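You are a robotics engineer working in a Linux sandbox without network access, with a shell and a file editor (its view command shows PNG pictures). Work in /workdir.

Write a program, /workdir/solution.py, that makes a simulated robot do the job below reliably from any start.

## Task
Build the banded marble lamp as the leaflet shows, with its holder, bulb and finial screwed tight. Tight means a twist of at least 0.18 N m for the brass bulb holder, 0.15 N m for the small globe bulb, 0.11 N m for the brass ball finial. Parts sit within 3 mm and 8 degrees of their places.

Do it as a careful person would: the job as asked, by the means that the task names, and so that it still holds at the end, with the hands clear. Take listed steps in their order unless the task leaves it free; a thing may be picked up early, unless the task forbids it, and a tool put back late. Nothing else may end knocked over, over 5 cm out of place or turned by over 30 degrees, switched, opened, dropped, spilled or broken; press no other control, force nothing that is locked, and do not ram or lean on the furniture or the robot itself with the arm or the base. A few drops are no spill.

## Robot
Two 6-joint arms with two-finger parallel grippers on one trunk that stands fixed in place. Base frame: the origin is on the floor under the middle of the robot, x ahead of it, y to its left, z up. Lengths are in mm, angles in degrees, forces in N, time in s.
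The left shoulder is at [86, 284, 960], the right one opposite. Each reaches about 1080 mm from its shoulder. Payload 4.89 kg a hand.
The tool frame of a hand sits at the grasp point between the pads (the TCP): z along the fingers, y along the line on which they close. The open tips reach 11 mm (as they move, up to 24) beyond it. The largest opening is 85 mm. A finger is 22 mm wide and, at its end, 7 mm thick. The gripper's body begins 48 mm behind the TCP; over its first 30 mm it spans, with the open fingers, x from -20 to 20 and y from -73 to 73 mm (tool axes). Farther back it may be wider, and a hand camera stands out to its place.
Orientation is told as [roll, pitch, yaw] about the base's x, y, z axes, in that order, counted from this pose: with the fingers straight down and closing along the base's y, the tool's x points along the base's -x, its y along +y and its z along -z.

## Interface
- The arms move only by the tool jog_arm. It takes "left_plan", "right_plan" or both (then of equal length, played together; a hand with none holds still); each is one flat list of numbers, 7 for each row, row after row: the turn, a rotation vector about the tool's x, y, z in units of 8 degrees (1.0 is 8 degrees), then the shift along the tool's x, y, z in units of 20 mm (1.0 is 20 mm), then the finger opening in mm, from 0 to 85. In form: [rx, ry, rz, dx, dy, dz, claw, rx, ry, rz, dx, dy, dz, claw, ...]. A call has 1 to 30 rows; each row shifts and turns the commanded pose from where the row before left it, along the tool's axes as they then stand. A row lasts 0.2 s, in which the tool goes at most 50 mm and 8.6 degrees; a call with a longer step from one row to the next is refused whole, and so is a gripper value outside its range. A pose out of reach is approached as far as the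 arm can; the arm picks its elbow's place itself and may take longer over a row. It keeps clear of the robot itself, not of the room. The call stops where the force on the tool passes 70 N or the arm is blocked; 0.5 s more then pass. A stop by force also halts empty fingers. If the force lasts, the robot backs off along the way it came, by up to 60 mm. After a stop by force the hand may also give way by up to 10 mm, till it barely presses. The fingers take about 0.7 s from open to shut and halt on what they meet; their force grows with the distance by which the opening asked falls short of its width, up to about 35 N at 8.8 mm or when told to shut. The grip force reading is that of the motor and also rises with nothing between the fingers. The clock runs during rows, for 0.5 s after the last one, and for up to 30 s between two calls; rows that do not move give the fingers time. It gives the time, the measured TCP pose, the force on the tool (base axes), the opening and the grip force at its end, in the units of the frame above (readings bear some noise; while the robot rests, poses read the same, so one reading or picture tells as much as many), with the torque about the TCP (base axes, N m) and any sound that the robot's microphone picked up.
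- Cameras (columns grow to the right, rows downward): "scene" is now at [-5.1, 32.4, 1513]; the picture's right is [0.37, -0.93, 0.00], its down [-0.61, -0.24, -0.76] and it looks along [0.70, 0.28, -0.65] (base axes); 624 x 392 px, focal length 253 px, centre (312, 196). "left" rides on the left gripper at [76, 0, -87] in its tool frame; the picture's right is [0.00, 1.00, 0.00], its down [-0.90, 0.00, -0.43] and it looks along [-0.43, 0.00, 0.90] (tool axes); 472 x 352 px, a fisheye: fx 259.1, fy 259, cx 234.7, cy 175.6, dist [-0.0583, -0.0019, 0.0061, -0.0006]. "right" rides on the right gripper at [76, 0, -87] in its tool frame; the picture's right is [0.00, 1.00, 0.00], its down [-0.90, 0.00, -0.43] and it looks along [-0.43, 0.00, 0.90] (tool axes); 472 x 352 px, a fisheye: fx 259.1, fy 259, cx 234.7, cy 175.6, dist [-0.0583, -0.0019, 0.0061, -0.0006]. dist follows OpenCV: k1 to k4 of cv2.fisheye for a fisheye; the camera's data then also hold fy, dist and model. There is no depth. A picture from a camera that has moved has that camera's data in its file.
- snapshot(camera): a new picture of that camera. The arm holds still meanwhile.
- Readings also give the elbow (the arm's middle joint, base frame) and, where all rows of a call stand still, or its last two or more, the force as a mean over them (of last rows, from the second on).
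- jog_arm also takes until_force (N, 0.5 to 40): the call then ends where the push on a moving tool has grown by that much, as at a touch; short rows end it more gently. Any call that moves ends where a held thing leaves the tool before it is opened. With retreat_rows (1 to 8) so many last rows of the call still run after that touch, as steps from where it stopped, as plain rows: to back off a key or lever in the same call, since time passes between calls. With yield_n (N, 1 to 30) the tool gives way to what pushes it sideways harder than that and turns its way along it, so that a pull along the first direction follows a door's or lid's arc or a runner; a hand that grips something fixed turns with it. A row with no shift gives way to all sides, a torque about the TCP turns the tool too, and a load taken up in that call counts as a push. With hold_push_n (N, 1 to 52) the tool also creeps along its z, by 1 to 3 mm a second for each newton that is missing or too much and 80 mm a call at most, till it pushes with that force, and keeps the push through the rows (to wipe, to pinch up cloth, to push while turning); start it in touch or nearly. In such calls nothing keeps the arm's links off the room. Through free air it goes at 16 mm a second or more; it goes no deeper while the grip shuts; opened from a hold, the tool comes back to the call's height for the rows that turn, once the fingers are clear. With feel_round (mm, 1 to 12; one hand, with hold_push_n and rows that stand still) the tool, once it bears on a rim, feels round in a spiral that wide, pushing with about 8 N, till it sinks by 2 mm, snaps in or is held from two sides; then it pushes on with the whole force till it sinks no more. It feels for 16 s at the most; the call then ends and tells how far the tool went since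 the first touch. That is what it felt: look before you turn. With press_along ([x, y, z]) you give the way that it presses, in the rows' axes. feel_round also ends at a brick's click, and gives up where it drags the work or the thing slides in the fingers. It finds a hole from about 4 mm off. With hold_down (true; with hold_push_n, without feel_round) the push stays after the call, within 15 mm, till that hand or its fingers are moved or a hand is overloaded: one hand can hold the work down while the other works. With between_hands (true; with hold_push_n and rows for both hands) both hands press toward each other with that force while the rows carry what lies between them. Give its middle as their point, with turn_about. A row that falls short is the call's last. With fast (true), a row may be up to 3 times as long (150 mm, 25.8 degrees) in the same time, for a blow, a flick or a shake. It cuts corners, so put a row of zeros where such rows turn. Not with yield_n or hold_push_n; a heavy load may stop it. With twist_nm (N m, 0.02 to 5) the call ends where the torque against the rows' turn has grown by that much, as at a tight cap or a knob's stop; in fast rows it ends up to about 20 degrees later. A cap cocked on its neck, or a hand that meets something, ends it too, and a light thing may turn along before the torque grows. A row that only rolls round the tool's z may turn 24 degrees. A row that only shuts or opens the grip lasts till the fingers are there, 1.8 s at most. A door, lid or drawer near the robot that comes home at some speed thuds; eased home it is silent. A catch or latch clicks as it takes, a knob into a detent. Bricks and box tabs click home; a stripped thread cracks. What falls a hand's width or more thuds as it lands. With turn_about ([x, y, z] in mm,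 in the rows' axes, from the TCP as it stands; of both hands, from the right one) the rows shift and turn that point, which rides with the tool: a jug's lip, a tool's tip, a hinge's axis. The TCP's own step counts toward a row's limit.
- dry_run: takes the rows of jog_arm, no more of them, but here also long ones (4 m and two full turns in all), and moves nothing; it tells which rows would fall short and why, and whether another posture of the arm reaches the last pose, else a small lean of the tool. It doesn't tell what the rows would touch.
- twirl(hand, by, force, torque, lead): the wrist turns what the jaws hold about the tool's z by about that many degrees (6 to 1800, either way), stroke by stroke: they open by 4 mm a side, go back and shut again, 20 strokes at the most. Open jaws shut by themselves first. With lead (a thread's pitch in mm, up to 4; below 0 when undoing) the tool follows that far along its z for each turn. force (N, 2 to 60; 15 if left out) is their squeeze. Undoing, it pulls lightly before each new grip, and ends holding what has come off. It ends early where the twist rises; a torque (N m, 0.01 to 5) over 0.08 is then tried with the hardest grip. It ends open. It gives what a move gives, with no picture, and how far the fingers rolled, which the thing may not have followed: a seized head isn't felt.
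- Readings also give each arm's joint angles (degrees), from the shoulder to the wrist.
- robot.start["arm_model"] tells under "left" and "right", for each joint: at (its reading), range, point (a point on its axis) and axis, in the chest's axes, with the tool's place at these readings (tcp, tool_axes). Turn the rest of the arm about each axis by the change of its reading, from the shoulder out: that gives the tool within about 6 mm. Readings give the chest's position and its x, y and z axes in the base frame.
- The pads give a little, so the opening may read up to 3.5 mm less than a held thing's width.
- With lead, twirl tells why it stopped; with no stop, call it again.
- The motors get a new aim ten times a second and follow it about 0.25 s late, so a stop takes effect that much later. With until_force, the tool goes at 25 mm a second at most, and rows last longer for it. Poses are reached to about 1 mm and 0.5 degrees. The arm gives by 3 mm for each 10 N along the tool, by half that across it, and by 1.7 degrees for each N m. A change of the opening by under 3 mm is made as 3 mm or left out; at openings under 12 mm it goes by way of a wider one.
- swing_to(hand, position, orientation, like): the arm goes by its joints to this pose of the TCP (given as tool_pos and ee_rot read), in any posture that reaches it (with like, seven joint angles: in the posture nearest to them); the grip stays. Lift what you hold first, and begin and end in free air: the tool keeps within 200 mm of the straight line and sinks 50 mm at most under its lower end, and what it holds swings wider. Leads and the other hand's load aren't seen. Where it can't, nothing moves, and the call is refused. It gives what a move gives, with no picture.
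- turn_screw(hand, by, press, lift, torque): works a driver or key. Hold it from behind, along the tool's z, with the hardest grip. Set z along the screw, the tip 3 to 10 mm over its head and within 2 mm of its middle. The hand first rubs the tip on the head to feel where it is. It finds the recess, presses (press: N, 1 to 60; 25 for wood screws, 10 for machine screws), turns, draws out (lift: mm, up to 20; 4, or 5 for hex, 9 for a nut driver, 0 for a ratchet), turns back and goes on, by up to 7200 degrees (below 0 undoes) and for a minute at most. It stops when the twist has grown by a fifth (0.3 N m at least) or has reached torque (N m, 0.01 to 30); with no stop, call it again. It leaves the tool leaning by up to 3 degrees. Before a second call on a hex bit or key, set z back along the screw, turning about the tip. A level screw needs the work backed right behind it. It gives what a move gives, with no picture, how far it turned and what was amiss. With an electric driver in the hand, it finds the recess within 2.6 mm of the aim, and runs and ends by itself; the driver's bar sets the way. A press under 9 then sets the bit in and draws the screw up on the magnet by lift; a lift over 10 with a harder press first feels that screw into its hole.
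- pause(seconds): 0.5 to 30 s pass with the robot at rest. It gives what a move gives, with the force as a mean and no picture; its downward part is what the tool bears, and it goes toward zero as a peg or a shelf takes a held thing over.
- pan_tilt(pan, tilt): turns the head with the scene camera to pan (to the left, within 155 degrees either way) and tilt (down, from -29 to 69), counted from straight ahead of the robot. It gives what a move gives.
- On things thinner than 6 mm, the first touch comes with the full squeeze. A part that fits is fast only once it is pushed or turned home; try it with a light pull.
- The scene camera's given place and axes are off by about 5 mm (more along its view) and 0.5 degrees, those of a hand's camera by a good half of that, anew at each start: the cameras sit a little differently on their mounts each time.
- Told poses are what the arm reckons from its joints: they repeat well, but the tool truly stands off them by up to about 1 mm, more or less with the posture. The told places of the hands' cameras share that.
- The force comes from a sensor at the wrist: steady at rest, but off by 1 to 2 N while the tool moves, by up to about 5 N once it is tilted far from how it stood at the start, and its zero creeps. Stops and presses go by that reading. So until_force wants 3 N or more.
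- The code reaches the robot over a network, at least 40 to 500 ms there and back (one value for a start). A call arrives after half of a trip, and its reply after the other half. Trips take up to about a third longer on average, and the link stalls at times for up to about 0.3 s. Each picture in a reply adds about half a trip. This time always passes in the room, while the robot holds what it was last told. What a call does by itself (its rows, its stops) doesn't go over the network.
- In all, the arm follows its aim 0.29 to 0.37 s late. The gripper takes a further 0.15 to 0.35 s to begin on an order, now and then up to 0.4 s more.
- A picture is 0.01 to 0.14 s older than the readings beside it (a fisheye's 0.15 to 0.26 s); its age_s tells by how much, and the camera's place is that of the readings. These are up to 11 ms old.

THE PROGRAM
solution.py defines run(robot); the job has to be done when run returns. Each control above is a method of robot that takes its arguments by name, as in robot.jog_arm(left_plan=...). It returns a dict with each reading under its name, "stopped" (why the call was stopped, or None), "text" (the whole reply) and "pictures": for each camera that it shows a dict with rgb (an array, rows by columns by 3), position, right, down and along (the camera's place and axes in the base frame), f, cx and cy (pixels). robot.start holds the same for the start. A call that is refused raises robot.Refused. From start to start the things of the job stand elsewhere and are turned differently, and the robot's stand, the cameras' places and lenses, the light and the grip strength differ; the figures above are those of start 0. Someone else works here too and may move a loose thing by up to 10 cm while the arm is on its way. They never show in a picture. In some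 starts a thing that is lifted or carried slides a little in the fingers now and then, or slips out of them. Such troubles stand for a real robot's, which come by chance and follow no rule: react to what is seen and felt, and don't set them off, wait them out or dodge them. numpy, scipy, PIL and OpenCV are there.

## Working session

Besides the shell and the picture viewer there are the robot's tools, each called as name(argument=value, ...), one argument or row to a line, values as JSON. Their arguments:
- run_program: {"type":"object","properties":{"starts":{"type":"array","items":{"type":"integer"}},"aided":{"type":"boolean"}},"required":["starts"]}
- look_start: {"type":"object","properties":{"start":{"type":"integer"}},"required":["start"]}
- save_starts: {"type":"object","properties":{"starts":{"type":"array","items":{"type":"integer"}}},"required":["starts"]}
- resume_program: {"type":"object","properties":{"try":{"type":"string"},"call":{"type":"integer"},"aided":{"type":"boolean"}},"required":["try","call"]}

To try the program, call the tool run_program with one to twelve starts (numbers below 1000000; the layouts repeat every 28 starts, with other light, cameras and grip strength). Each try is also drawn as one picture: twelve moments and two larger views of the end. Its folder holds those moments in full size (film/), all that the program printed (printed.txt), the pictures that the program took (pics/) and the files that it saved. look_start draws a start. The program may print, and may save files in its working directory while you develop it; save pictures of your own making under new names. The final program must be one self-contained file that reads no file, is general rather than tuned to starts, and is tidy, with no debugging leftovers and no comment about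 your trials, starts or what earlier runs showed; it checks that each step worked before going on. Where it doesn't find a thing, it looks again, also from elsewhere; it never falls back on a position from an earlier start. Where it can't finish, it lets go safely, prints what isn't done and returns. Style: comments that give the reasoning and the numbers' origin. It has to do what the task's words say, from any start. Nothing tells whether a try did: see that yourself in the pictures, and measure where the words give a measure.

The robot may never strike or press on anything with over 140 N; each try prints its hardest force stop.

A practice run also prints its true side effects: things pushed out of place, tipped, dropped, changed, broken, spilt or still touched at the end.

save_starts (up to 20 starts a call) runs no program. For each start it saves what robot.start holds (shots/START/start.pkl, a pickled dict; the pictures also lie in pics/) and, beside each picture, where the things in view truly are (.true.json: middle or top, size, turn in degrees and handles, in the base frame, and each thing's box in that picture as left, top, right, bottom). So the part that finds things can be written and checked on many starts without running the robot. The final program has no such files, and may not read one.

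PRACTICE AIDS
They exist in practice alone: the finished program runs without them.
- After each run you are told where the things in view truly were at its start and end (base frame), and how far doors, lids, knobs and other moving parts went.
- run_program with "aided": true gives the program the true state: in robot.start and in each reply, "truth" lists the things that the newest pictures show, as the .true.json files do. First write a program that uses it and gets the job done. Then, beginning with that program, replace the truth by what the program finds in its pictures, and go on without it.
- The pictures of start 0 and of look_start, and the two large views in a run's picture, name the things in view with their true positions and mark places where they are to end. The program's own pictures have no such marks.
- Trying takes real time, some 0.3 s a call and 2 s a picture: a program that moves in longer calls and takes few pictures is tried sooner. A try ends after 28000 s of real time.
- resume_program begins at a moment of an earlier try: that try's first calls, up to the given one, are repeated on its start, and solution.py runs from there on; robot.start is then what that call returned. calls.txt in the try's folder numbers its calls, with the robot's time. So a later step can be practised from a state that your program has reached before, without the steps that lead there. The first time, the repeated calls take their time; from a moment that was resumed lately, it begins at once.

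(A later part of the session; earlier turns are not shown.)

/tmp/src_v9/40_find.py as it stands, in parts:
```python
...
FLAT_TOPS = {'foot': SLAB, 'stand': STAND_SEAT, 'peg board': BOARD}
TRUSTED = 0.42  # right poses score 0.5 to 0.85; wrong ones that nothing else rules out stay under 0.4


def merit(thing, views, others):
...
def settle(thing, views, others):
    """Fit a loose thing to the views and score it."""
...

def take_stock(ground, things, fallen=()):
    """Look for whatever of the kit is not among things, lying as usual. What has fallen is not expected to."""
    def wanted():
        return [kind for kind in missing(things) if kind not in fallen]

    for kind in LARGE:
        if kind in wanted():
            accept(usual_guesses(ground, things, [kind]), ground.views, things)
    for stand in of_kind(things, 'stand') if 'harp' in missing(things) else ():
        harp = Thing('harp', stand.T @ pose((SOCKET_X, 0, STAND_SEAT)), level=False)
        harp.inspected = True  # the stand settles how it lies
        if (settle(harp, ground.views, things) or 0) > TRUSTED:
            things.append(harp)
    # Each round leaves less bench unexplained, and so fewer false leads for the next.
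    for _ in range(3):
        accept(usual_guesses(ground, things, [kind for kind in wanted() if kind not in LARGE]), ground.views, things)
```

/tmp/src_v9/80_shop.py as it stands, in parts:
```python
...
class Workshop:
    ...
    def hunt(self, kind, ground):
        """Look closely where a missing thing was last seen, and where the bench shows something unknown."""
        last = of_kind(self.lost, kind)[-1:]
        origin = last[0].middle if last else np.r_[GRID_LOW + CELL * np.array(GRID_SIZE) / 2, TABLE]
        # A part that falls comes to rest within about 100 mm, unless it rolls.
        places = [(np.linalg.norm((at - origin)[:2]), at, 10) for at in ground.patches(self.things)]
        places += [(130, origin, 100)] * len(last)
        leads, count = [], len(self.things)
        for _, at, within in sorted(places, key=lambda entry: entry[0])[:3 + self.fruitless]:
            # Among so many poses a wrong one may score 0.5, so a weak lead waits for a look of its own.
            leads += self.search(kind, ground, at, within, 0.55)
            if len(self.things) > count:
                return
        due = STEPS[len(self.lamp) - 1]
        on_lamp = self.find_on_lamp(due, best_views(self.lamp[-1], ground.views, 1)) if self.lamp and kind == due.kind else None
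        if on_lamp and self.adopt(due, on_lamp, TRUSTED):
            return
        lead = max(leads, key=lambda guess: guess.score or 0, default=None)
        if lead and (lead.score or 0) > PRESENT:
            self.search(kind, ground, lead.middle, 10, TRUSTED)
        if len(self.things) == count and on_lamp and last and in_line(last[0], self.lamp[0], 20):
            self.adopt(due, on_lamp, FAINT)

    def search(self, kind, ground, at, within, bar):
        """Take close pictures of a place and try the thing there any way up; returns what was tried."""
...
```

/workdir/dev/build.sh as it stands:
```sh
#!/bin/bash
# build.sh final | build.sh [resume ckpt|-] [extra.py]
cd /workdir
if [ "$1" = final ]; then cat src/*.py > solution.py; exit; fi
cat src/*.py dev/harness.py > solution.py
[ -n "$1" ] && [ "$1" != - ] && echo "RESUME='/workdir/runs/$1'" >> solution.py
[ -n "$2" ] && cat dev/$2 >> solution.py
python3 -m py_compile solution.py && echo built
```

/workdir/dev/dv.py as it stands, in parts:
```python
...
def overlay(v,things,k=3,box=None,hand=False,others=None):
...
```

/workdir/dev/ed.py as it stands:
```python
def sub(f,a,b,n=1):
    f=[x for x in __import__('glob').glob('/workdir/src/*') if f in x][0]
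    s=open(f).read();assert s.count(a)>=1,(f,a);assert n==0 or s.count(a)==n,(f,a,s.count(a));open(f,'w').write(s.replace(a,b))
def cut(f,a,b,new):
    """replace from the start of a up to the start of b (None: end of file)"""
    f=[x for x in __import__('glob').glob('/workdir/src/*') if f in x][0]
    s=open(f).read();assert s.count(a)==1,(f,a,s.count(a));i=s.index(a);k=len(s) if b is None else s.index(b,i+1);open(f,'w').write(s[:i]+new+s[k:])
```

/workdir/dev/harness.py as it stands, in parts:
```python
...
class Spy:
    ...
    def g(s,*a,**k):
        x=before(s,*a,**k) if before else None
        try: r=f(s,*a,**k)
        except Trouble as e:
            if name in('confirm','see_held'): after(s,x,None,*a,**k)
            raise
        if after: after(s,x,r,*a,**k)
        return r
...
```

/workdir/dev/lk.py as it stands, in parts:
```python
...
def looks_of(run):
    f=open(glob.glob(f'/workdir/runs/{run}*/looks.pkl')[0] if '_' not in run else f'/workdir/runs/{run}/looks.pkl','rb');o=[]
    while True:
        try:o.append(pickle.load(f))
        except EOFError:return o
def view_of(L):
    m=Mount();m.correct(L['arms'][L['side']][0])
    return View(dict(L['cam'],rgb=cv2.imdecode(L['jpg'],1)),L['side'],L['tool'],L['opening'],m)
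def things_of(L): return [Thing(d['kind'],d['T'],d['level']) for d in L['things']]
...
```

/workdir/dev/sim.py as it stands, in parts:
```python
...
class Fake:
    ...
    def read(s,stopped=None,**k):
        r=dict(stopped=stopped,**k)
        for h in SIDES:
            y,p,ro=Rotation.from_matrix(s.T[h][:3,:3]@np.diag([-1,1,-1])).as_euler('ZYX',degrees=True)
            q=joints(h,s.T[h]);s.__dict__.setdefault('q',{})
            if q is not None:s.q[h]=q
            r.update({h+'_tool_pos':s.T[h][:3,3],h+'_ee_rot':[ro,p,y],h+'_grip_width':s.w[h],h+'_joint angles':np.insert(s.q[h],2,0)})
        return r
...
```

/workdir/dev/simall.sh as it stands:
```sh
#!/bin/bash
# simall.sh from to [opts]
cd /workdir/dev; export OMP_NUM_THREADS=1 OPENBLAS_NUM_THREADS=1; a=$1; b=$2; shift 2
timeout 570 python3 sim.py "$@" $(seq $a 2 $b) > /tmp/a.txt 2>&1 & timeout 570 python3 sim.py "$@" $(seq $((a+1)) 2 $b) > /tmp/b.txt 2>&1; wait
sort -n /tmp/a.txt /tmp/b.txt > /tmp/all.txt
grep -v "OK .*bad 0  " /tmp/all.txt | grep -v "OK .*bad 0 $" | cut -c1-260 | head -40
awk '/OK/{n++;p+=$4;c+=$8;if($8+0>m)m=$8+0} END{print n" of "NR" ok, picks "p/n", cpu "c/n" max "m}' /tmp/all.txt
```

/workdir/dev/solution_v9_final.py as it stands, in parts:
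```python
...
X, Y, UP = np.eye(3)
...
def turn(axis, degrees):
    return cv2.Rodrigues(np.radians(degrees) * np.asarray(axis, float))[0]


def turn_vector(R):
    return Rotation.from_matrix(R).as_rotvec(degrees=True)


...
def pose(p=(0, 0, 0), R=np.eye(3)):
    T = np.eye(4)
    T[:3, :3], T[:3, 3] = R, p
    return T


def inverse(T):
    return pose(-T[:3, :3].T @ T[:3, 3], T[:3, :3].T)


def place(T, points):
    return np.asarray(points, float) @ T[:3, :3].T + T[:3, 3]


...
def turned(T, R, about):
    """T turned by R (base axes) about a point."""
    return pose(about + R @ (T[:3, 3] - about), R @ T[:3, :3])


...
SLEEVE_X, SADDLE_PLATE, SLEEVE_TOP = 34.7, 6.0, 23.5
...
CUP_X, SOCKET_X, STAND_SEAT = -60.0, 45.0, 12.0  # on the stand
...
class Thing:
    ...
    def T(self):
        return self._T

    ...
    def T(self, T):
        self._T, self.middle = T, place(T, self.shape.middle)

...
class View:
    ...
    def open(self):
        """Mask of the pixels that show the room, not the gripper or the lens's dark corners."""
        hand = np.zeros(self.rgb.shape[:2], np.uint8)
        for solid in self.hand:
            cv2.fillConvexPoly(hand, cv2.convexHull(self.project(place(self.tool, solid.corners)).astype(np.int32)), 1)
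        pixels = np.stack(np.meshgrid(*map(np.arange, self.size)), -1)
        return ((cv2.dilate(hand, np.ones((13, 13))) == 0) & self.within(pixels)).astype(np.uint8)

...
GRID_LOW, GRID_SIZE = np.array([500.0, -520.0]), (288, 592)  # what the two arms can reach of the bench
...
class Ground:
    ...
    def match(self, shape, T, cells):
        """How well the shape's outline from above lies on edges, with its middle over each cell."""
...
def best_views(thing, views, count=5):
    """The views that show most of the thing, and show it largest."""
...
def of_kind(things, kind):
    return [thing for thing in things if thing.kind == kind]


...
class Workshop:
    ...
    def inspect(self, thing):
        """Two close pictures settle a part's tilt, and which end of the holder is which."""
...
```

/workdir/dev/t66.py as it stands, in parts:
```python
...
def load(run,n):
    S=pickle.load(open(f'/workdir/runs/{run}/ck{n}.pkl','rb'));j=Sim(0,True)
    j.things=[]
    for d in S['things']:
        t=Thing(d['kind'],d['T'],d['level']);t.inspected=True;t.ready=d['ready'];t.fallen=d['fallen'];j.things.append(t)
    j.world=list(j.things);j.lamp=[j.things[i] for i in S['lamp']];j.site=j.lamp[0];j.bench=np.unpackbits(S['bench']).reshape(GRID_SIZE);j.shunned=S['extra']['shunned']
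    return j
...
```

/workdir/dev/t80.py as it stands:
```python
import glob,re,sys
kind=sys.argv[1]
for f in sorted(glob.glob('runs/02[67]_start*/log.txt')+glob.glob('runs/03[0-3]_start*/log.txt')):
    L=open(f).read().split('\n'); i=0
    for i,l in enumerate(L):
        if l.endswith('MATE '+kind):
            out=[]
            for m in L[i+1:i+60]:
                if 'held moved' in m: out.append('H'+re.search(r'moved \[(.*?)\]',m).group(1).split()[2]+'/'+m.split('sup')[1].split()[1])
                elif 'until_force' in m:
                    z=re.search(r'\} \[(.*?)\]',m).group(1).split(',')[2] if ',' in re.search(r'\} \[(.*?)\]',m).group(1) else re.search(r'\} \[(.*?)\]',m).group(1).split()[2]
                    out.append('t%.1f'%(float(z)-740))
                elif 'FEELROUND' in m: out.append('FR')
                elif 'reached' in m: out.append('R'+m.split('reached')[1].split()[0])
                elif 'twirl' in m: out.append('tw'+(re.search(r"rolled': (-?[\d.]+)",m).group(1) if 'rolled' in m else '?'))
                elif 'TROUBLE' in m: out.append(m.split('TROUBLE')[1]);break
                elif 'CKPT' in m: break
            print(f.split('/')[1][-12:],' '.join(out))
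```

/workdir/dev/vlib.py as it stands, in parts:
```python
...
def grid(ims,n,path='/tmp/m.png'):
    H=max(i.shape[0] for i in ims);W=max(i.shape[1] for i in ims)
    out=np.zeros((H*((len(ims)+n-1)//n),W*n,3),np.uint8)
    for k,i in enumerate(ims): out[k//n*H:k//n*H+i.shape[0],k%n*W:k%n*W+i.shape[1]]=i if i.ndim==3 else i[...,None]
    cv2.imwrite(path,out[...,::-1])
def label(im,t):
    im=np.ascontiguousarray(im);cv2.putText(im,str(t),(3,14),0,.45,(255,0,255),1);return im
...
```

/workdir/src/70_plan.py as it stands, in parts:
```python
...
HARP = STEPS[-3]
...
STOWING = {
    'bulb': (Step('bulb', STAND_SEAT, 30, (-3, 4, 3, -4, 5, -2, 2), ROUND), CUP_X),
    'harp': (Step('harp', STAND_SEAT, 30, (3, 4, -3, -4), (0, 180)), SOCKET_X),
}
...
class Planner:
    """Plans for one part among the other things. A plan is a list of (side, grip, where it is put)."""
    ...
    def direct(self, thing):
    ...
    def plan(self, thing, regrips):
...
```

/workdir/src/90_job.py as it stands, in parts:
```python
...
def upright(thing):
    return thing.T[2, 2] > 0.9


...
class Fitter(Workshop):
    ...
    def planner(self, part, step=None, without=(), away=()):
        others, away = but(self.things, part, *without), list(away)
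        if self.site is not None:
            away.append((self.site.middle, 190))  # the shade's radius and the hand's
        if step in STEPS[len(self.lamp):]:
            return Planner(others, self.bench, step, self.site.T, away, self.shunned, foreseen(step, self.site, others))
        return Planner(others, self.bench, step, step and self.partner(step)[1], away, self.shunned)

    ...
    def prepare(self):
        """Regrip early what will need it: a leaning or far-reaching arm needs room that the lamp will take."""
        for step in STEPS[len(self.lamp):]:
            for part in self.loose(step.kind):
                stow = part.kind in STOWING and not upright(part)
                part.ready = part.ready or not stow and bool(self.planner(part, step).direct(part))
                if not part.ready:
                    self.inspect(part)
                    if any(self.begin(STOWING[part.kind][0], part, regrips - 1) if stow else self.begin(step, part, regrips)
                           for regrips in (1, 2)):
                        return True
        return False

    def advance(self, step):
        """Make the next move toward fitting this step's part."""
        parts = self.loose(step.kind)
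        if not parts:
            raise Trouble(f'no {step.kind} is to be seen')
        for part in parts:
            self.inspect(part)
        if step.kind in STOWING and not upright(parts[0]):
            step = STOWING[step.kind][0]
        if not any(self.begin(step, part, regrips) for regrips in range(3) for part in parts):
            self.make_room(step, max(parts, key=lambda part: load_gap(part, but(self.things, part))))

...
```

View /tmp/m.png

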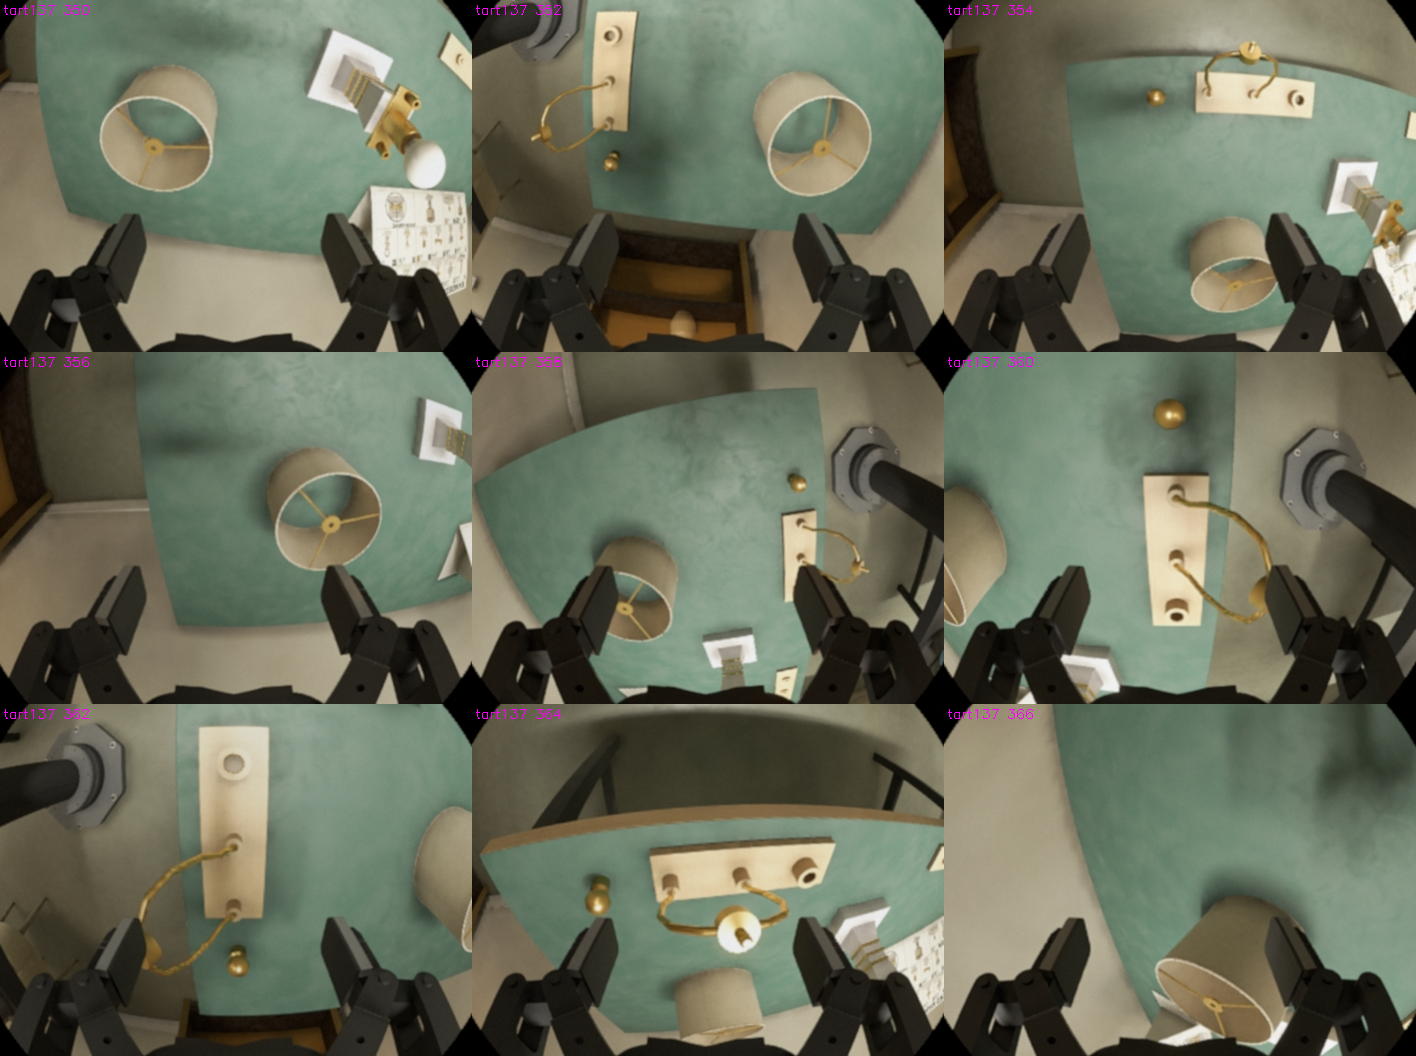

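```bash
cd /workdir; cat dev/t74.py; cat dev/dv.py | head -30; cat > /tmp/e.py <<'E'
from ed import *
cut('40_find.py', "def take_stock(", "    def wanted", '''def harp_in(stand, views, things):
    """The harp, if it is in its stand. Having fallen back, it may lean in the sockets' mouths or have one leg out."""
    seat = pose((SOCKET_X, 0, STAND_SEAT))
    leaning = [pose((SOCKET_X, 0, 25), turn(X, lean)) for lean in range(-48, 49, 8)]
    swung = [turned(seat, turn(UP, yaw), place(seat, sleeve * X)) for sleeve in (-SLEEVE_X, SLEEVE_X) for yaw in range(10, 360, 10)]
    for poses, bar in (([seat], TRUSTED), (leaning + swung, CERTAIN)):
        trials = [Thing('harp', stand.T @ T, level=False) for T in poses]
        harp = max(trials, key=lambda trial: settle(trial, views, things) or 0)
        if (harp.score or 0) > bar:
            harp.inspected = True  # the stand settles how it lies
            return [harp]
    return []


def take_stock(ground, things, fallen=()):
    """Look for whatever of the kit is not among things, lying as usual. What has fallen is not expected to."""
''')
cut('40_find.py', "        harp = Thing('harp', stand.T @ pose((SOCKET_X, 0, STAND_SEAT)), level=False)\n", "    # Each round", "        things += harp_in(stand, ground.views, things)\n")
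sub('40_find.py', "stay under 0.4\n", "stay under 0.4\nCERTAIN = 0.55  # where very many poses are tried, a wrong one may score 0.5\n")
sub('80_shop.py', """            # Among so many poses a wrong one may score 0.5, so a weak lead waits for a look of its own.
            leads += self.search(kind, ground, at, within, 0.55)
""", """            leads += self.search(kind, ground, at, within, CERTAIN)  # a weak lead waits for a look of its own
""")
sub('90_job.py', "    return thing.T[2, 2] > 0.9\n", "    return thing.T[2, 2] > 0.8\n")
E
cp -r src /tmp/src_v10; PYTHONPATH=/workdir/dev python3 /tmp/e.py; python3 dev/unused.py
```

```text
from lk import *
np.set_printoptions(precision=2,suppress=True)
def scene(run,a,b):
    LL=[L for L in looks_of(run) if a<=L['n']<=b];return [view_of(L) for L in LL],things_of(LL[-1]),[L['n'] for L in LL]
if __name__=='__main__':
    V,TH,N=scene('033_start112',738,774);print(N,[t.kind for t in TH][-5:])
    g=Ground(V);print('patches',g.patches(TH))
    at=np.array([785,196,755.])
    for t in fallen_guesses(g,TH,'shade',at,10)[:10]:print(t.middle,t.T[2,:3],t.T[:3,2],round(t.score,2))
    grid([label(overlay(v,[],1),str(n)) for v,n in list(zip(V,N))[-8:]],4)
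"""dev helpers: load src modules, load logs"""
import glob,pickle,json,time,sys
exec(''.join(open(f).read() for f in sorted(glob.glob('/workdir/src/*.py'))))
from vlib import grid,label,face,plane
np.set_printoptions(precision=2,suppress=True,linewidth=200)
KIND={'marble lamp foot':'foot','short marble block':'short block','brass band':'band','thin marble block':'thin block','tall marble block':'tall block','harp saddle':'saddle','brass lamp harp':'harp','small lampshade':'shade','brass bulb holder':'holder','small globe bulb':'bulb','brass ball finial':'finial','oak parts stand':'stand','oak peg board':'peg board'}
def truth(s):
    T={}
    for c in ('scene','left','right'):
        for t in json.load(open(f'/workdir/shots/{s%28}/pics/000_{c}.true.json'))['things']: T[(t['name'],tuple(t['centre']))]=t
    return [dict(t,kind=KIND[t['name']]) for t in T.values() if t['name'] in KIND]
def mounts(): return {'left':Mount(),'right':Mount()}
def survey_views(s,M,run='007'):
    return [View(p,h,pose(*T),w,M[h]) for h,T,w,p in pickle.load(open(f'/workdir/runs/{run}_start{s}/log.pkl','rb'))]
def overlay(v,things,k=3,box=None,hand=False,others=None):
    im=cv2.resize(v.rgb,None,fx=k,fy=k,interpolation=cv2.INTER_CUBIC)
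    for t in things:
        P,_=v.contour(t,things if others is None else others)
        for u in v.project(P): cv2.circle(im,tuple(((u+.5)*k-.5).round().astype(int).tolist()),1 if k>3 else 0,(255,0,0),-1)
    if hand:
        for s in v.hand:
            c=s.corners; P=np.vstack([line(a,b,4,True) for a,b in itertools.combinations(c,2)])
            cv2.polylines(im,[cv2.convexHull((v.project(place(v.tool,P))*k).astype(np.int32))],True,(0,255,255))
    if box is not None:
        u=v.project(np.array(box[0],float))*k;r=int(box[1]*k)
        im=cv2.getRectSubPix(im,(2*r,2*r),(float(round(u[0]))+.5,float(round(u[1]))+.5))
    return im
def lying_thing(kind,c,az,tilt,level=True):
    R=turn(UP,az)@turn(Y,tilt);return Thing(kind,pose(np.array(c)-R@SHAPES[kind].middle,R),level)
def true_things(s,kinds=('foot','short block','tall block','thin block','band','shade','peg board','stand')):
unused def run
2526 lines; >120: 42 >130: 1 >135 0 132
```

```bash
cd /workdir/dev; export OMP_NUM_THREADS=1 OPENBLAS_NUM_THREADS=1; cat > t81.py <<'E'
from lk import *
import re
def surveys(run):
    """(first, last) call of each overview that ended with the harp hunted"""
    L=open(f'/workdir/runs/{run}/log.txt').read().split('\n');out=[];a=0
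    for l in L:
        m=re.match(r'\[(\d+) ',l)
        if not m: continue
        if 'CKPT' in l: a=int(m.group(1))
        if 'HUNTING harp' in l: out.append((a,int(m.group(1))))
    return out
ims=[]
for run in sys.argv[2:]:
    A=looks_of(run)
    for a,b in surveys(run)[:int(sys.argv[1])]:
        LL=[L for L in A if a<=L['n']<=b];V=[view_of(L) for L in LL];TH=[t for t in things_of(LL[-1]) if t.kind!='harp']
        st=of_kind(TH,'stand')
        if not st: continue
        st=st[0];t0=time.process_time();CERTAIN=0
        h=harp_in(st,V,TH)[0];loc=inverse(st.T)@h.T
        print(run,a,b,len(V),'score',round(h.score,2),'mid',h.middle,'local',loc[:3,3],turn_vector(loc[:3,:3]),'cpu',round(time.process_time()-t0,1),flush=True)
        if '137' in run:
            ims+=[label(overlay(v,[h],3,(h.middle,60),others=TH),str(a)) for v in best_views(h,V,2)]
if ims: grid(ims,4)
E
timeout 250 python3 t81.py 4 035_start137 & timeout 250 python3 t81.py 1 033_start11{0,1,2,3,4,5,6,7,8,9} 033_start12{0,1} 032_start10{0,4,5,9} > /tmp/b.txt 2>&1; wait; cat /tmp/b.txt
```

```text
035_start137 329 358 13 score 0.7 mid [ 619.89 -125.7   822.6 ] local [44.77  0.88 27.69] [32.31  1.76 -0.41] cpu 13.0
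035_start137 374 402 14 score 0.69 mid [ 618.41 -124.64  821.27] local [44.57  1.5  27.66] [34.42  1.01 -0.57] cpu 11.3
035_start137 424 451 14 score 0.65 mid [ 620.14 -152.96  815.7 ] local [ 75.34 -30.67  10.79] [ 1.32 -3.   81.07] cpu 11.8
035_start137 481 509 14 score 0.65 mid [ 620.12 -152.77  815.78] local [ 73.14 -32.76  10.87] [ 1.33 -2.89 79.3 ] cpu 12.8
Traceback (most recent call last):
  File "/workdir/dev/t81.py", line 20, in <module>
    h=harp_in(st,V,TH)[0];loc=inverse(st.T)@h.T
      ~~~~~~~~~~~~~~~~^^^
IndexError: list index out of range
```

View /tmp/m.png

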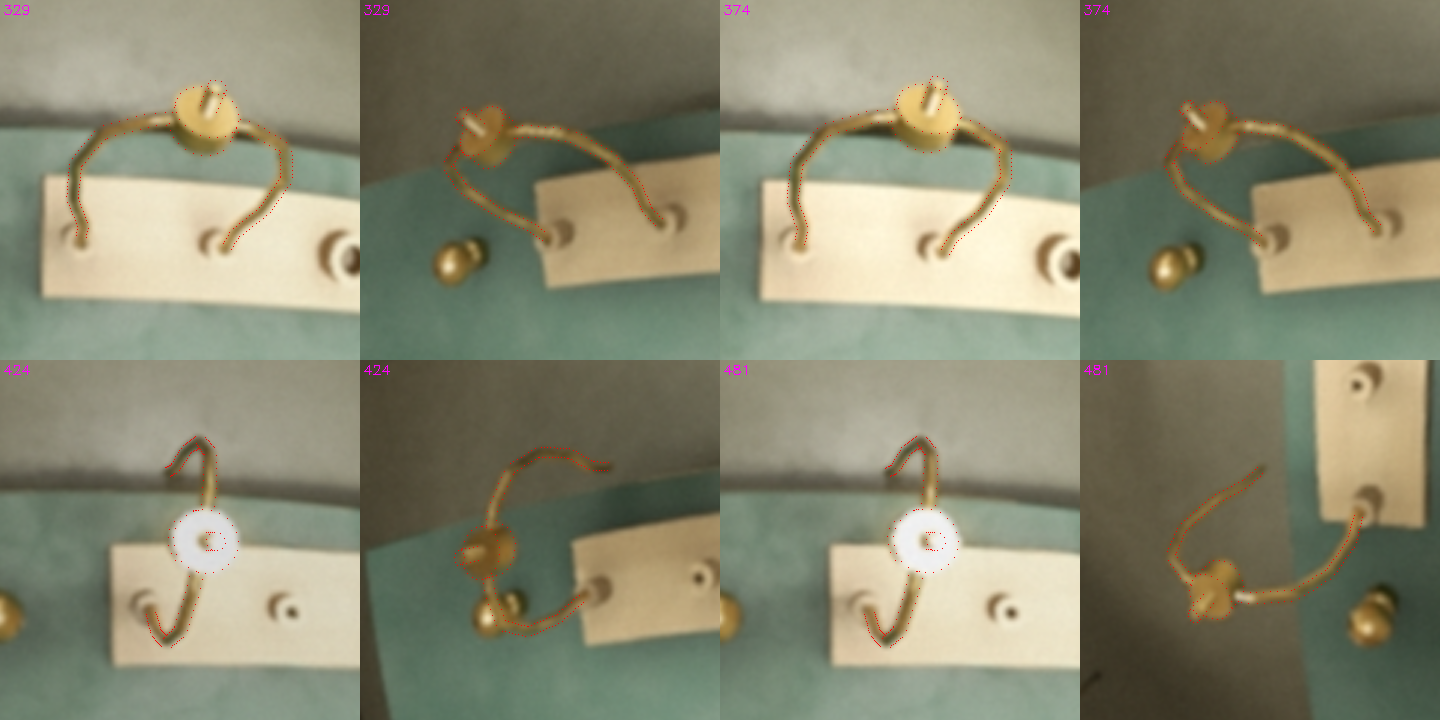

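```bash
cd /workdir/dev; export OMP_NUM_THREADS=1 OPENBLAS_NUM_THREADS=1; sed -i 's/t0=time.process_time();CERTAIN=0/t0=time.process_time();__import__("dv").CERTAIN=-1/' t81.py; cat > t82.py <<'E'
from lk import *
S=pickle.load(open('/workdir/runs/035_start137/ck329.pkl','rb'))
TH=[Thing(d['kind'],d['T'],d['level']) for d in S['things'] if d['kind']!='harp'];bench=np.unpackbits(S['bench']).reshape(GRID_SIZE)
st=of_kind(TH,'stand')[0];foot=of_kind(TH,'foot')[0];seat=pose((SOCKET_X,0,STAND_SEAT))
cases=[('lean %d'%a,pose((SOCKET_X,0,27.5),turn(X,a))) for a in (-45,-33,-20,20,33,45)]+[('swung %d %d'%(s,y),turned(seat,turn(UP,y),place(seat,s*X))) for s in (-34.7,34.7) for y in (15,81,200,280)]
for name,T in cases:
    h=Thing('harp',st.T@T,False);t0=time.process_time()
    step,base=(HARP,foot.T) if upright(h) else (STOWING['harp'][0],st.T@pose(SOCKET_X*X))
    for r in range(3):
        p=Planner(TH,bench,step,base).plan(h,r)
        if p: break
    print(name,'direct' if step is HARP else 'stow',r,p and [(s,g.lean,g.width) for s,g,_ in p],round(time.process_time()-t0,1),flush=True)
E
timeout 250 python3 t82.py > /tmp/a.txt 2>&1 & timeout 250 python3 t81.py 1 033_start11{0,1,2,3,5,6,9} 032_start10{0,4,5} > /tmp/b.txt 2>&1; wait; cat /tmp/a.txt; cut -c1-170 /tmp/b.txt
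```

```text
lean -45 stow 0 [('right', -3, 6)] 0.0
lean -33 direct 2 None 0.5
lean -20 direct 0 [('left', 1, 21)] 0.1
lean 20 direct 0 [('left', 1, 21)] 0.1
lean 33 direct 0 [('left', 1, 21)] 0.1
lean 45 stow 0 [('right', 3, 6)] 0.0
swung -34 15 direct 0 [('left', 1, 21)] 0.1
swung -34 81 direct 0 [('left', 1, 21)] 0.1
swung -34 200 direct 0 [('left', 1, 21)] 0.1
swung -34 280 direct 0 [('left', 1, 21)] 0.1
swung 34 15 direct 0 [('left', 1, 21)] 0.2
swung 34 81 direct 0 [('left', 1, 21)] 0.1
swung 34 200 direct 0 [('left', 1, 21)] 0.1
swung 34 280 direct 0 [('left', 1, 21)] 0.1
033_start110 337 368 13 score 0.2 mid [ 671.12 -136.92  817.22] local [-23.99  -5.91  12.24] [   0.16   -0.72 -172.03] cpu 11.6
033_start111 323 354 13 score 0.18 mid [ 628.93 -284.06  816.01] local [112.15 -17.55  11.15] [ -1.11   5.28 157.88] cpu 12.1
033_start112 559 590 13 score 0.24 mid [ 678.18 -114.57  817.2 ] local [-23.68   6.13  12.24] [  1.82  -1.08 168.03] cpu 11.3
033_start113 364 395 13 score 0.15 mid [ 741.77 -187.74  815.21] local [-21.01  -3.52  10.34] [   4.06    2.9  -172.24] cpu 12.2
033_start115 331 361 13 score 0.17 mid [ 753.86 -219.63  813.68] local [-20.29  14.63   8.74] [ -1.69  -2.39 157.68] cpu 12.3
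033_start116 423 452 13 score 0.19 mid [704.05 -99.67 815.93] local [-23.53  12.8   10.97] [  2.01  -1.17 159.9 ] cpu 11.3
033_start119 292 323 13 score 0.21 mid [ 778.57 -202.39  815.88] local [-24.92  14.82  10.98] [  3.03  -2.34 159.57] cpu 11.7
032_start100 332 363 14 score 0.22 mid [ 726.28 -150.33  816.32] local [-20.16  17.41  11.36] [  1.14  -0.9  152.52] cpu 11.1
032_start104 322 351 14 score 0.17 mid [717.14 -93.13 817.65] local [-15.17 -20.71  12.69] [  -0.71    0.14 -140.76] cpu 12.0
032_start105 455 484 14 score 0.18 mid [629.72 -68.46 815.4 ] local [ -9.92 -27.59  10.43] [   1.32   -1.03 -130.1 ] cpu 12.3
```

```bash
cd /workdir; export OMP_NUM_THREADS=1 OPENBLAS_NUM_THREADS=1; cat > /tmp/e.py <<'E'
from ed import *
sub('90_job.py', "    return thing.T[2, 2] > 0.8\n", "    return thing.T[2, 2] > 0.9\n")
sub('90_job.py', """                stow = part.kind in STOWING and not upright(part)
                part.ready = part.ready or not stow and bool(self.planner(part, step).direct(part))
                if not part.ready:
                    self.inspect(part)
""", """                part.ready = part.ready or bool(self.planner(part, step).direct(part))
                if not part.ready:
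                    self.inspect(part)
                    stow = part.kind in STOWING and not upright(part)
""")
sub('90_job.py', "        if step.kind in STOWING and not upright(parts[0]):\n", "        if step.kind in STOWING and not (upright(parts[0]) or self.planner(parts[0], step).direct(parts[0])):\n")
sub('70_plan.py', "30, (3, 4, -3, -4), (0, 180))", "30, (3, 4, -3, -4, 0, 1, -1), (0, 180))")
sub('40_find.py', "turned(seat, turn(UP, yaw), place(seat, sleeve * X)) for sleeve in (-SLEEVE_X, SLEEVE_X) for yaw", "turned(seat, turn(UP, yaw), place(seat, leg * X)) for leg in (-SLEEVE_X, SLEEVE_X) for yaw")
E
PYTHONPATH=/workdir/dev python3 /tmp/e.py; python3 dev/unused.py; cd dev; sed -i 's/if upright(h) else/if upright(h) or Planner(TH,bench,HARP,foot.T).direct(h) else/; s/(-45,-33,-20,20,33,45)/(-60,-45,-38,-33,-27,-20,20,27,33,38,45,60)/' t82.py; python3 t82.py; diff -r /tmp/src_v10 ../src
```

```text
unused def run
2526 lines; >120: 42 >130: 0 >135 0 130
lean -60 stow 0 [('right', -3, 6)] 0.0
lean -45 stow 0 [('right', -3, 6)] 0.0
lean -38 stow 0 [('right', -3, 6)] 0.0
lean -33 stow 0 [('right', 3, 21)] 0.1
lean -27 stow 0 [('right', 3, 21)] 0.1
lean -20 direct 0 [('left', 1, 21)] 0.1
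lean 20 direct 0 [('left', 1, 21)] 0.1
lean 27 direct 0 [('left', 1, 21)] 0.2
lean 33 direct 0 [('left', 1, 21)] 0.2
lean 38 direct 0 [('left', -1, 6)] 0.1
lean 45 direct 0 [('left', -1, 6)] 0.1
lean 60 direct 0 [('left', -1, 6)] 0.1
swung -34 15 direct 0 [('left', 1, 21)] 0.1
swung -34 81 direct 0 [('left', 1, 21)] 0.1
swung -34 200 direct 0 [('left', 1, 21)] 0.1
swung -34 280 direct 0 [('left', 1, 21)] 0.1
swung 34 15 direct 0 [('left', 1, 21)] 0.1
swung 34 81 direct 0 [('left', 1, 21)] 0.1
swung 34 200 direct 0 [('left', 1, 21)] 0.1
swung 34 280 direct 0 [('left', 1, 21)] 0.1
diff -r /tmp/src_v10/40_find.py ../src/40_find.py
206a207
> CERTAIN = 0.55  # where very many poses are tried, a wrong one may score 0.5
318a320,333
> def harp_in(stand, views, things):
>     """The harp, if it is in its stand. Having fallen back, it may lean in the sockets' mouths or have one leg out."""
>     seat = pose((SOCKET_X, 0, STAND_SEAT))
>     leaning = [pose((SOCKET_X, 0, 25), turn(X, lean)) for lean in range(-48, 49, 8)]
>     swung = [turned(seat, turn(UP, yaw), place(seat, leg * X)) for leg in (-SLEEVE_X, SLEEVE_X) for yaw in range(10, 360, 10)]
>     for poses, bar in (([seat], TRUSTED), (leaning + swung, CERTAIN)):
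>         trials = [Thing('harp', stand.T @ T, level=False) for T in poses]
>         harp = max(trials, key=lambda trial: settle(trial, views, things) or 0)
>         if (harp.score or 0) > bar:
>             harp.inspected = True  # the stand settles how it lies
>             return [harp]
>     return []
> 
> 
328,331c343
<         harp = Thing('harp', stand.T @ pose((SOCKET_X, 0, STAND_SEAT)), level=False)
<         harp.inspected = True  # the stand settles how it lies
<         if (settle(harp, ground.views, things) or 0) > TRUSTED:
<             things.append(harp)
---
>         things += harp_in(stand, ground.views, things)
diff -r /tmp/src_v10/70_plan.py ../src/70_plan.py
74c74
<     'harp': (Step('harp', STAND_SEAT, 30, (3, 4, -3, -4), (0, 180)), SOCKET_X),
---
>     'harp': (Step('harp', STAND_SEAT, 30, (3, 4, -3, -4, 0, 1, -1), (0, 180)), SOCKET_X),
diff -r /tmp/src_v10/80_shop.py ../src/80_shop.py
162,163c162
<             # Among so many poses a wrong one may score 0.5, so a weak lead waits for a look of its own.
<             leads += self.search(kind, ground, at, within, 0.55)
---
>             leads += self.search(kind, ground, at, within, CERTAIN)  # a weak lead waits for a look of its own
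diff -r /tmp/src_v10/90_job.py ../src/90_job.py
354,355c354
<                 stow = part.kind in STOWING and not upright(part)
<                 part.ready = part.ready or not stow and bool(self.planner(part, step).direct(part))
---
>                 part.ready = part.ready or bool(self.planner(part, step).direct(part))
357a357
>                     stow = part.kind in STOWING and not upright(part)
370c370
<         if step.kind in STOWING and not upright(parts[0]):
---
>         if step.kind in STOWING and not (upright(parts[0]) or self.planner(parts[0], step).direct(parts[0])):
```

```bash
cd /workdir; dev/build.sh 035_start137/ck329.pkl; cp -r src /tmp/src_v11; (cd dev; nohup ./simall.sh 0 27 > /tmp/sim.txt 2>&1 &)
```

```text
built
```

resume_program(
  try="035_start137",
  call=329,
)

```text
start 137: the program ran to its end; ended at 1485 s after 127 calls; force stops 0; side effects: none; picture: runs/036_start137/film.png
truly, at the start (base frame, mm): marble lamp foot middle [809.0, 141.0, 821.0], turned 93.0 degrees; short marble block middle [815.0, 265.0, 756.0], turned 168.0 degrees; brass band middle [668.0, 592.0, 761.0], turned -90.0 degrees; thin marble block middle [842.0, 753.0, 746.0], turned 174.0 degrees; brass band middle [667.0, 517.0, 761.0], turned -90.0 degrees; thin marble block middle [841.0, 472.0, 746.0], turned -54.0 degrees; brass band middle [667.0, 442.0, 761.0], turned -90.0 degrees; tall marble block middle [762.0, 667.0, 762.0], turned -98.0 degrees; harp saddle middle [673.0, 284.0, 758.0], turned -16.0 degrees; brass lamp harp middle [655.0, -124.0, 817.0], turned -90.0 degrees; small lampshade middle [951.0, -103.0, 794.0], turned 136.0 degrees; brass bulb holder middle [851.0, 369.0, 755.0], turned -122.0 degrees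; small globe bulb middle [675.0, 25.0, 764.0], turned 35.0 degrees; brass ball finial middle [791.0, -298.0, 752.0], turned -15.0 degrees; oak parts stand middle [654.0, -79.0, 755.0], turned -90.0 degrees; oak peg board middle [667.0, 467.0, 751.0], turned -90.0 degrees
truly, at the end (base frame, mm): marble lamp foot middle [808.0, 141.0, 821.0], turned 92.0 degrees; short marble block middle [808.0, 141.0, 782.0], turned -178.0 degrees; brass band middle [808.0, 141.0, 819.0], turned 91.0 degrees; thin marble block middle [808.0, 141.0, 810.0], turned 1.0 degrees; brass band middle [808.0, 141.0, 837.0], turned -178.0 degrees; thin marble block middle [808.0, 141.0, 828.0], turned -89.0 degrees; brass band middle [808.0, 141.0, 801.0], turned -87.0 degrees; tall marble block middle [808.0, 141.0, 862.0], turned -178.0 degrees; harp saddle middle [808.0, 141.0, 896.0], turned 2.0 degrees; brass lamp harp middle [808.0, 141.0, 954.0], turned 2.0 degrees; small lampshade middle [807.0, 141.0, 959.0], turned 122.0 degrees; brass bulb holder middle [808.0, 141.0, 909.0], turned -148.0 degrees; small globe bulb middle [808.0, 141.0, 944.0], turned 63.0 degrees; brass ball finial middle [808.0, 141.0, 1028.0], turned 99.0 degrees; oak peg board middle [667.0, 467.0, 751.0], turned -90.0 degrees
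the shade is not seen where it was; looking again
the lamp is built, and holder, bulb and finial are tight
lamp 14 1485s cpu 49
```

```bash
cd /workdir; cat /tmp/sim.txt; sed -i "s#sorted(glob.glob('runs/02\[67\]_start\*/log.txt')+glob.glob('runs/03\[0-3\]_start\*/log.txt'))#sorted(glob.glob('runs/03[56]_start*/log.txt'))#" dev/t80.py; for k in holder finial; do echo == $k; python3 dev/t80.py $k | cut -c5-250; done; echo == bulb; python3 dev/t80.py bulb | grep tw | cut -c5-150; for s in 140 143; do n=$(grep -n "TROUBLE the fingers shut" runs/035_start$s/log.txt | head -1 | cut -d: -f1); sed -n "$((n-7)),$((n))p" runs/035_start$s/log.txt | cut -c1-200; done; n=$(grep -n "TROUBLE the foot did" runs/035_start140/log.txt | head -1 | cut -d: -f1); sed -n "$((n-9)),$((n))p" runs/035_start140/log.txt | cut -c1-200
```

```text
28 of 28 ok, picks 18.3929, cpu 24.8929 max 40
== holder
start134 H-0.1/0.76 t205.2 FR t199.8 R155.8 tw1060.0 tw361.0
start135 H-0.2/0.72 t206.4 FR t199.5 R154.9 tw1060.0 tw361.0
start136 H0./0.77 t205.5 FR t199.7 R155.8 tw1060.0 tw362.0
start137 H-0./0.68 t207.0 FR t200.5 R156.0 tw1070.0 tw362.0
start138 H-0.9/0.79 t199.1 R154.5 tw1060.0 tw361.0
start139 H-0.9/0.69 t199.8 R154.6 tw1060.0 tw362.0
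start140 H-0.4/0.68 t205.7 FR t199.0 R155.4 tw1050.0 tw381.0
start141 H-0.1/0.7 t204.9 FR t199.2 R155.8 tw1060.0 tw361.0
start142 H-0.4/0.72 t199.4 R155.3 tw1040.0 tw371.0
start143 H-0.5/0.71 t204.6 FR t199.7 R155.2 tw1050.0 tw380.0
start144 H-1.1/0.72 t207.5 FR t200.0 R154.6 tw1070.0 tw361.0
start145 H-0.1/0.69 t201.1 R156.8 tw1060.0 tw484.0
== finial
start134 H0.1/0.74 t315.5 R275.0 tw1050.0 tw900.0 tw229.0
start135 H0.3/0.76 t315.4 R274.8 tw1060.0 tw900.0 tw200.0
start136 H0.9/0.78 t320.4 t315.3 t315.3 R275.7 tw1050.0 tw900.0 tw230.0
start138 H-2.8/0.55 t324.4 t323.4 t323.4 t323.2 t322.5 t323.1 t323.0 t342.1 H-0./0.45 t323.6 t323.2 t323.4 t323.7 t322.8 t323.7 t323.7 t341.9 H-0.1/0.46 t323.6 t323.5 t323.4 t323.4 t323.2 t323.6
start138 H-0.2/0.72 t315.3 R274.8 tw1070.0 tw900.0 tw201.0
start139 H-0./0.72 t320.4 t315.5 t315.4 R274.7 tw1070.0 tw900.0 tw205.0
start140 H1./0.7 t315.2 R275.6 tw1050.0 tw900.0 tw227.0 t318.5 t308.9
start141 H0.3/0.77 t319.5 t319.8 t319.6 t315.0 t315.0 R275.2 tw1040.0 tw900.0 tw226.0
start142 H-0.1/0.66 t315.8 R274.8 tw1060.0 tw900.0 tw200.0
start143 H0.8/0.67 t320.0 t320.0 t319.7 t319.9 t320.1 t320.1 t320.0 t337.2 H-1./0.59 t319.9 t320.0 t319.8 t319.6 t319.9 t314.9 t315.1 R274.3 tw1040.0 tw900.0 tw236.0
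start144 H-0.1/0.73 t314.8 R274.8 tw1070.0 tw900.0 tw200.0
start145 H0.1/0.73 t315.4 R274.7 tw1060.0 tw900.0 tw201.0
start137 H1.3/0.72 t314.8 R275.6 tw1060.0 tw900.0 tw203.0
== bulb
start134 H0.2/0.82 t249.9 FR t238.0 R176.1 tw880.0 tw367.0
start135 H0.3/0.78 t247.9 FR t238.6 R176.2 tw1060.0 tw43.0
start136 H1.8/0.73 t250.4 FR t237.3 R177.1 tw880.0 tw210.0
start137 H0.6/0.79 t249.5 FR t237.1 R175.8 tw890.0 tw182.0
start138 H-0.6/0.82 t248.6 FR t238.2 R175.7 tw1060.0 tw8.0
start139 H1.3/0.69 t237.7 R177.1 tw1040.0 tw140.0
start140 H0.1/0.81 t247.4 FR t238.0 R176.4 tw1060.0 tw31.0
start141 H0.2/0.79 t248.6 FR t237.8 R176.4 tw880.0 tw205.0
start142 H-0./0.81 t247.5 FR t237.6 R176.3 tw880.0 tw205.0
start143 H0.3/0.81 t247.8 FR t237.5 R176.4 tw1060.0 tw8.0
start144 H-0.4/0.78 t248.4 FR t238.6 R176.0 tw1070.0 tw7.0
start145 H0.8/0.69 t250.3 FR t238.3 R177.5 tw1060.0 tw186.0
[192 530s]     jog_a l 30  [737.2, 172.2, 827.5] [7.6, 28.5, -37.6] F [-0.8, -0.5, -0.8] T [0.08, -0.07, -0.12] w 54.1  
[193 532s]     jog_a l 8  [745.2, 185.3, 820.9] [-0.1, 38.7, -64.3] F [-0.9, -0.6, -0.7] T [0.11, -0.07, -0.16] w 54.1  
[194 532s]     look
[194 532s]   confirm thin block 1 moved [-0.4  0.2  0. ] [-0.   0.  -0.1] sup 0.92  
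[195 535s]     jog_a l 8 {'until_force': 5.0} [744.5, 185.2, 784.4] [-0.1, 38.7, -64.8] F [0.1, -0.2, -0.5] T [0.05, 0.03, -0.07] w 54.1  
[196 537s]     jog_a l 4 {'until_force': 5.0} [745.0, 185.8, 766.3] [0.2, 38.2, -64.6] F [0.2, -0.1, -0.6] T [0.03, 0.04, -0.05] w 54.1  
[197 539s]     jog_a l 3  [744.9, 185.9, 766.2] [0.2, 38.2, -64.6] F [-0.1, -0.1, -0.6] T [0.04, 0.01, -0.07] w 0.0  
[197 539s] TROUBLE the fingers shut to 0.0 mm on the thin block
[133 356s]     jog_a l 30  [833.0, 559.1, 937.6] [0.2, 38.6, -72.3] F [-0.6, -2.9, 1.2] T [0.29, -0.12, -0.19] w 54.1  
[134 359s]     jog_a l 8  [834.4, 559.7, 821.2] [0.3, 38.6, -72.2] F [-0.9, -2.6, 1.7] T [0.21, -0.16, -0.19] w 54.1  
[135 359s]     look
[135 359s]   confirm thin block 1 moved [0.5 0.5 0. ] [ 0.  -0.   0.4] sup 0.96  
[136 362s]     jog_a l 8 {'until_force': 5.0} [833.4, 559.4, 785.0] [0.3, 38.6, -71.7] F [-1.2, -2.4, 1.8] T [0.17, -0.19, -0.22] w 54.1  
[137 363s]     jog_a l 4 {'until_force': 5.0} [833.6, 559.5, 766.5] [-0.3, 38.6, -72.1] F [-0.7, -3.1, 1.1] T [0.3, -0.11, -0.2] w 54.1  
[138 365s]     jog_a l 3  [833.6, 559.5, 766.7] [-0.3, 38.6, -72.1] F [-0.8, -3.1, 1.2] T [0.3, -0.13, -0.22] w 0.0  
[138 365s] TROUBLE the fingers shut to 0.0 mm on the thin block
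[94 271s] PUT [694.  60. 740.] [0. 0. 1.]
[95 278s]     jog_a r 30  [758.8, 38.5, 930.6] [29.9, 0.0, -18.6] F [1.4, 1.1, -7.8] T [-0.78, 0.15, 0.07] w 12.0  
[96 283s]     jog_a r 21  [694.3, 50.5, 931.6] [0.2, 38.9, -89.8] F [1.6, 0.4, -7.6] T [-0.46, 0.16, 0.15] w 12.0  
[97 283s]     look
[97 283s]   held moved [-0.3  1.3 -1. ] [0.6 0.2 0. ] sup 0.3 0.34 
[98 287s]     jog_a r 3 {'until_force': 5.0} [693.5, 49.8, 888.4] [0.2, 38.1, -89.7] F [1.1, 1.2, -3.6] T [-0.31, 0.2, 0.19] w 12.0  
[99 288s]     jog_a r 7 {'until_force': 5.0} [693.7, 49.7, 887.9] [0.2, 38.2, -89.8] F [1.9, 1.7, -4.8] T [-0.19, 0.08, 0.25] w 12.0 stopped in row 2 (right hand): the force on the tool changed by as 
[100 288s]     look
[100 288s]   held moved [ 0.   8.9 -6.2] [10.2 -0.   0.1] sup 0.34 0.74 
[100 288s] TROUBLE the foot did not meet the bench where it should
```

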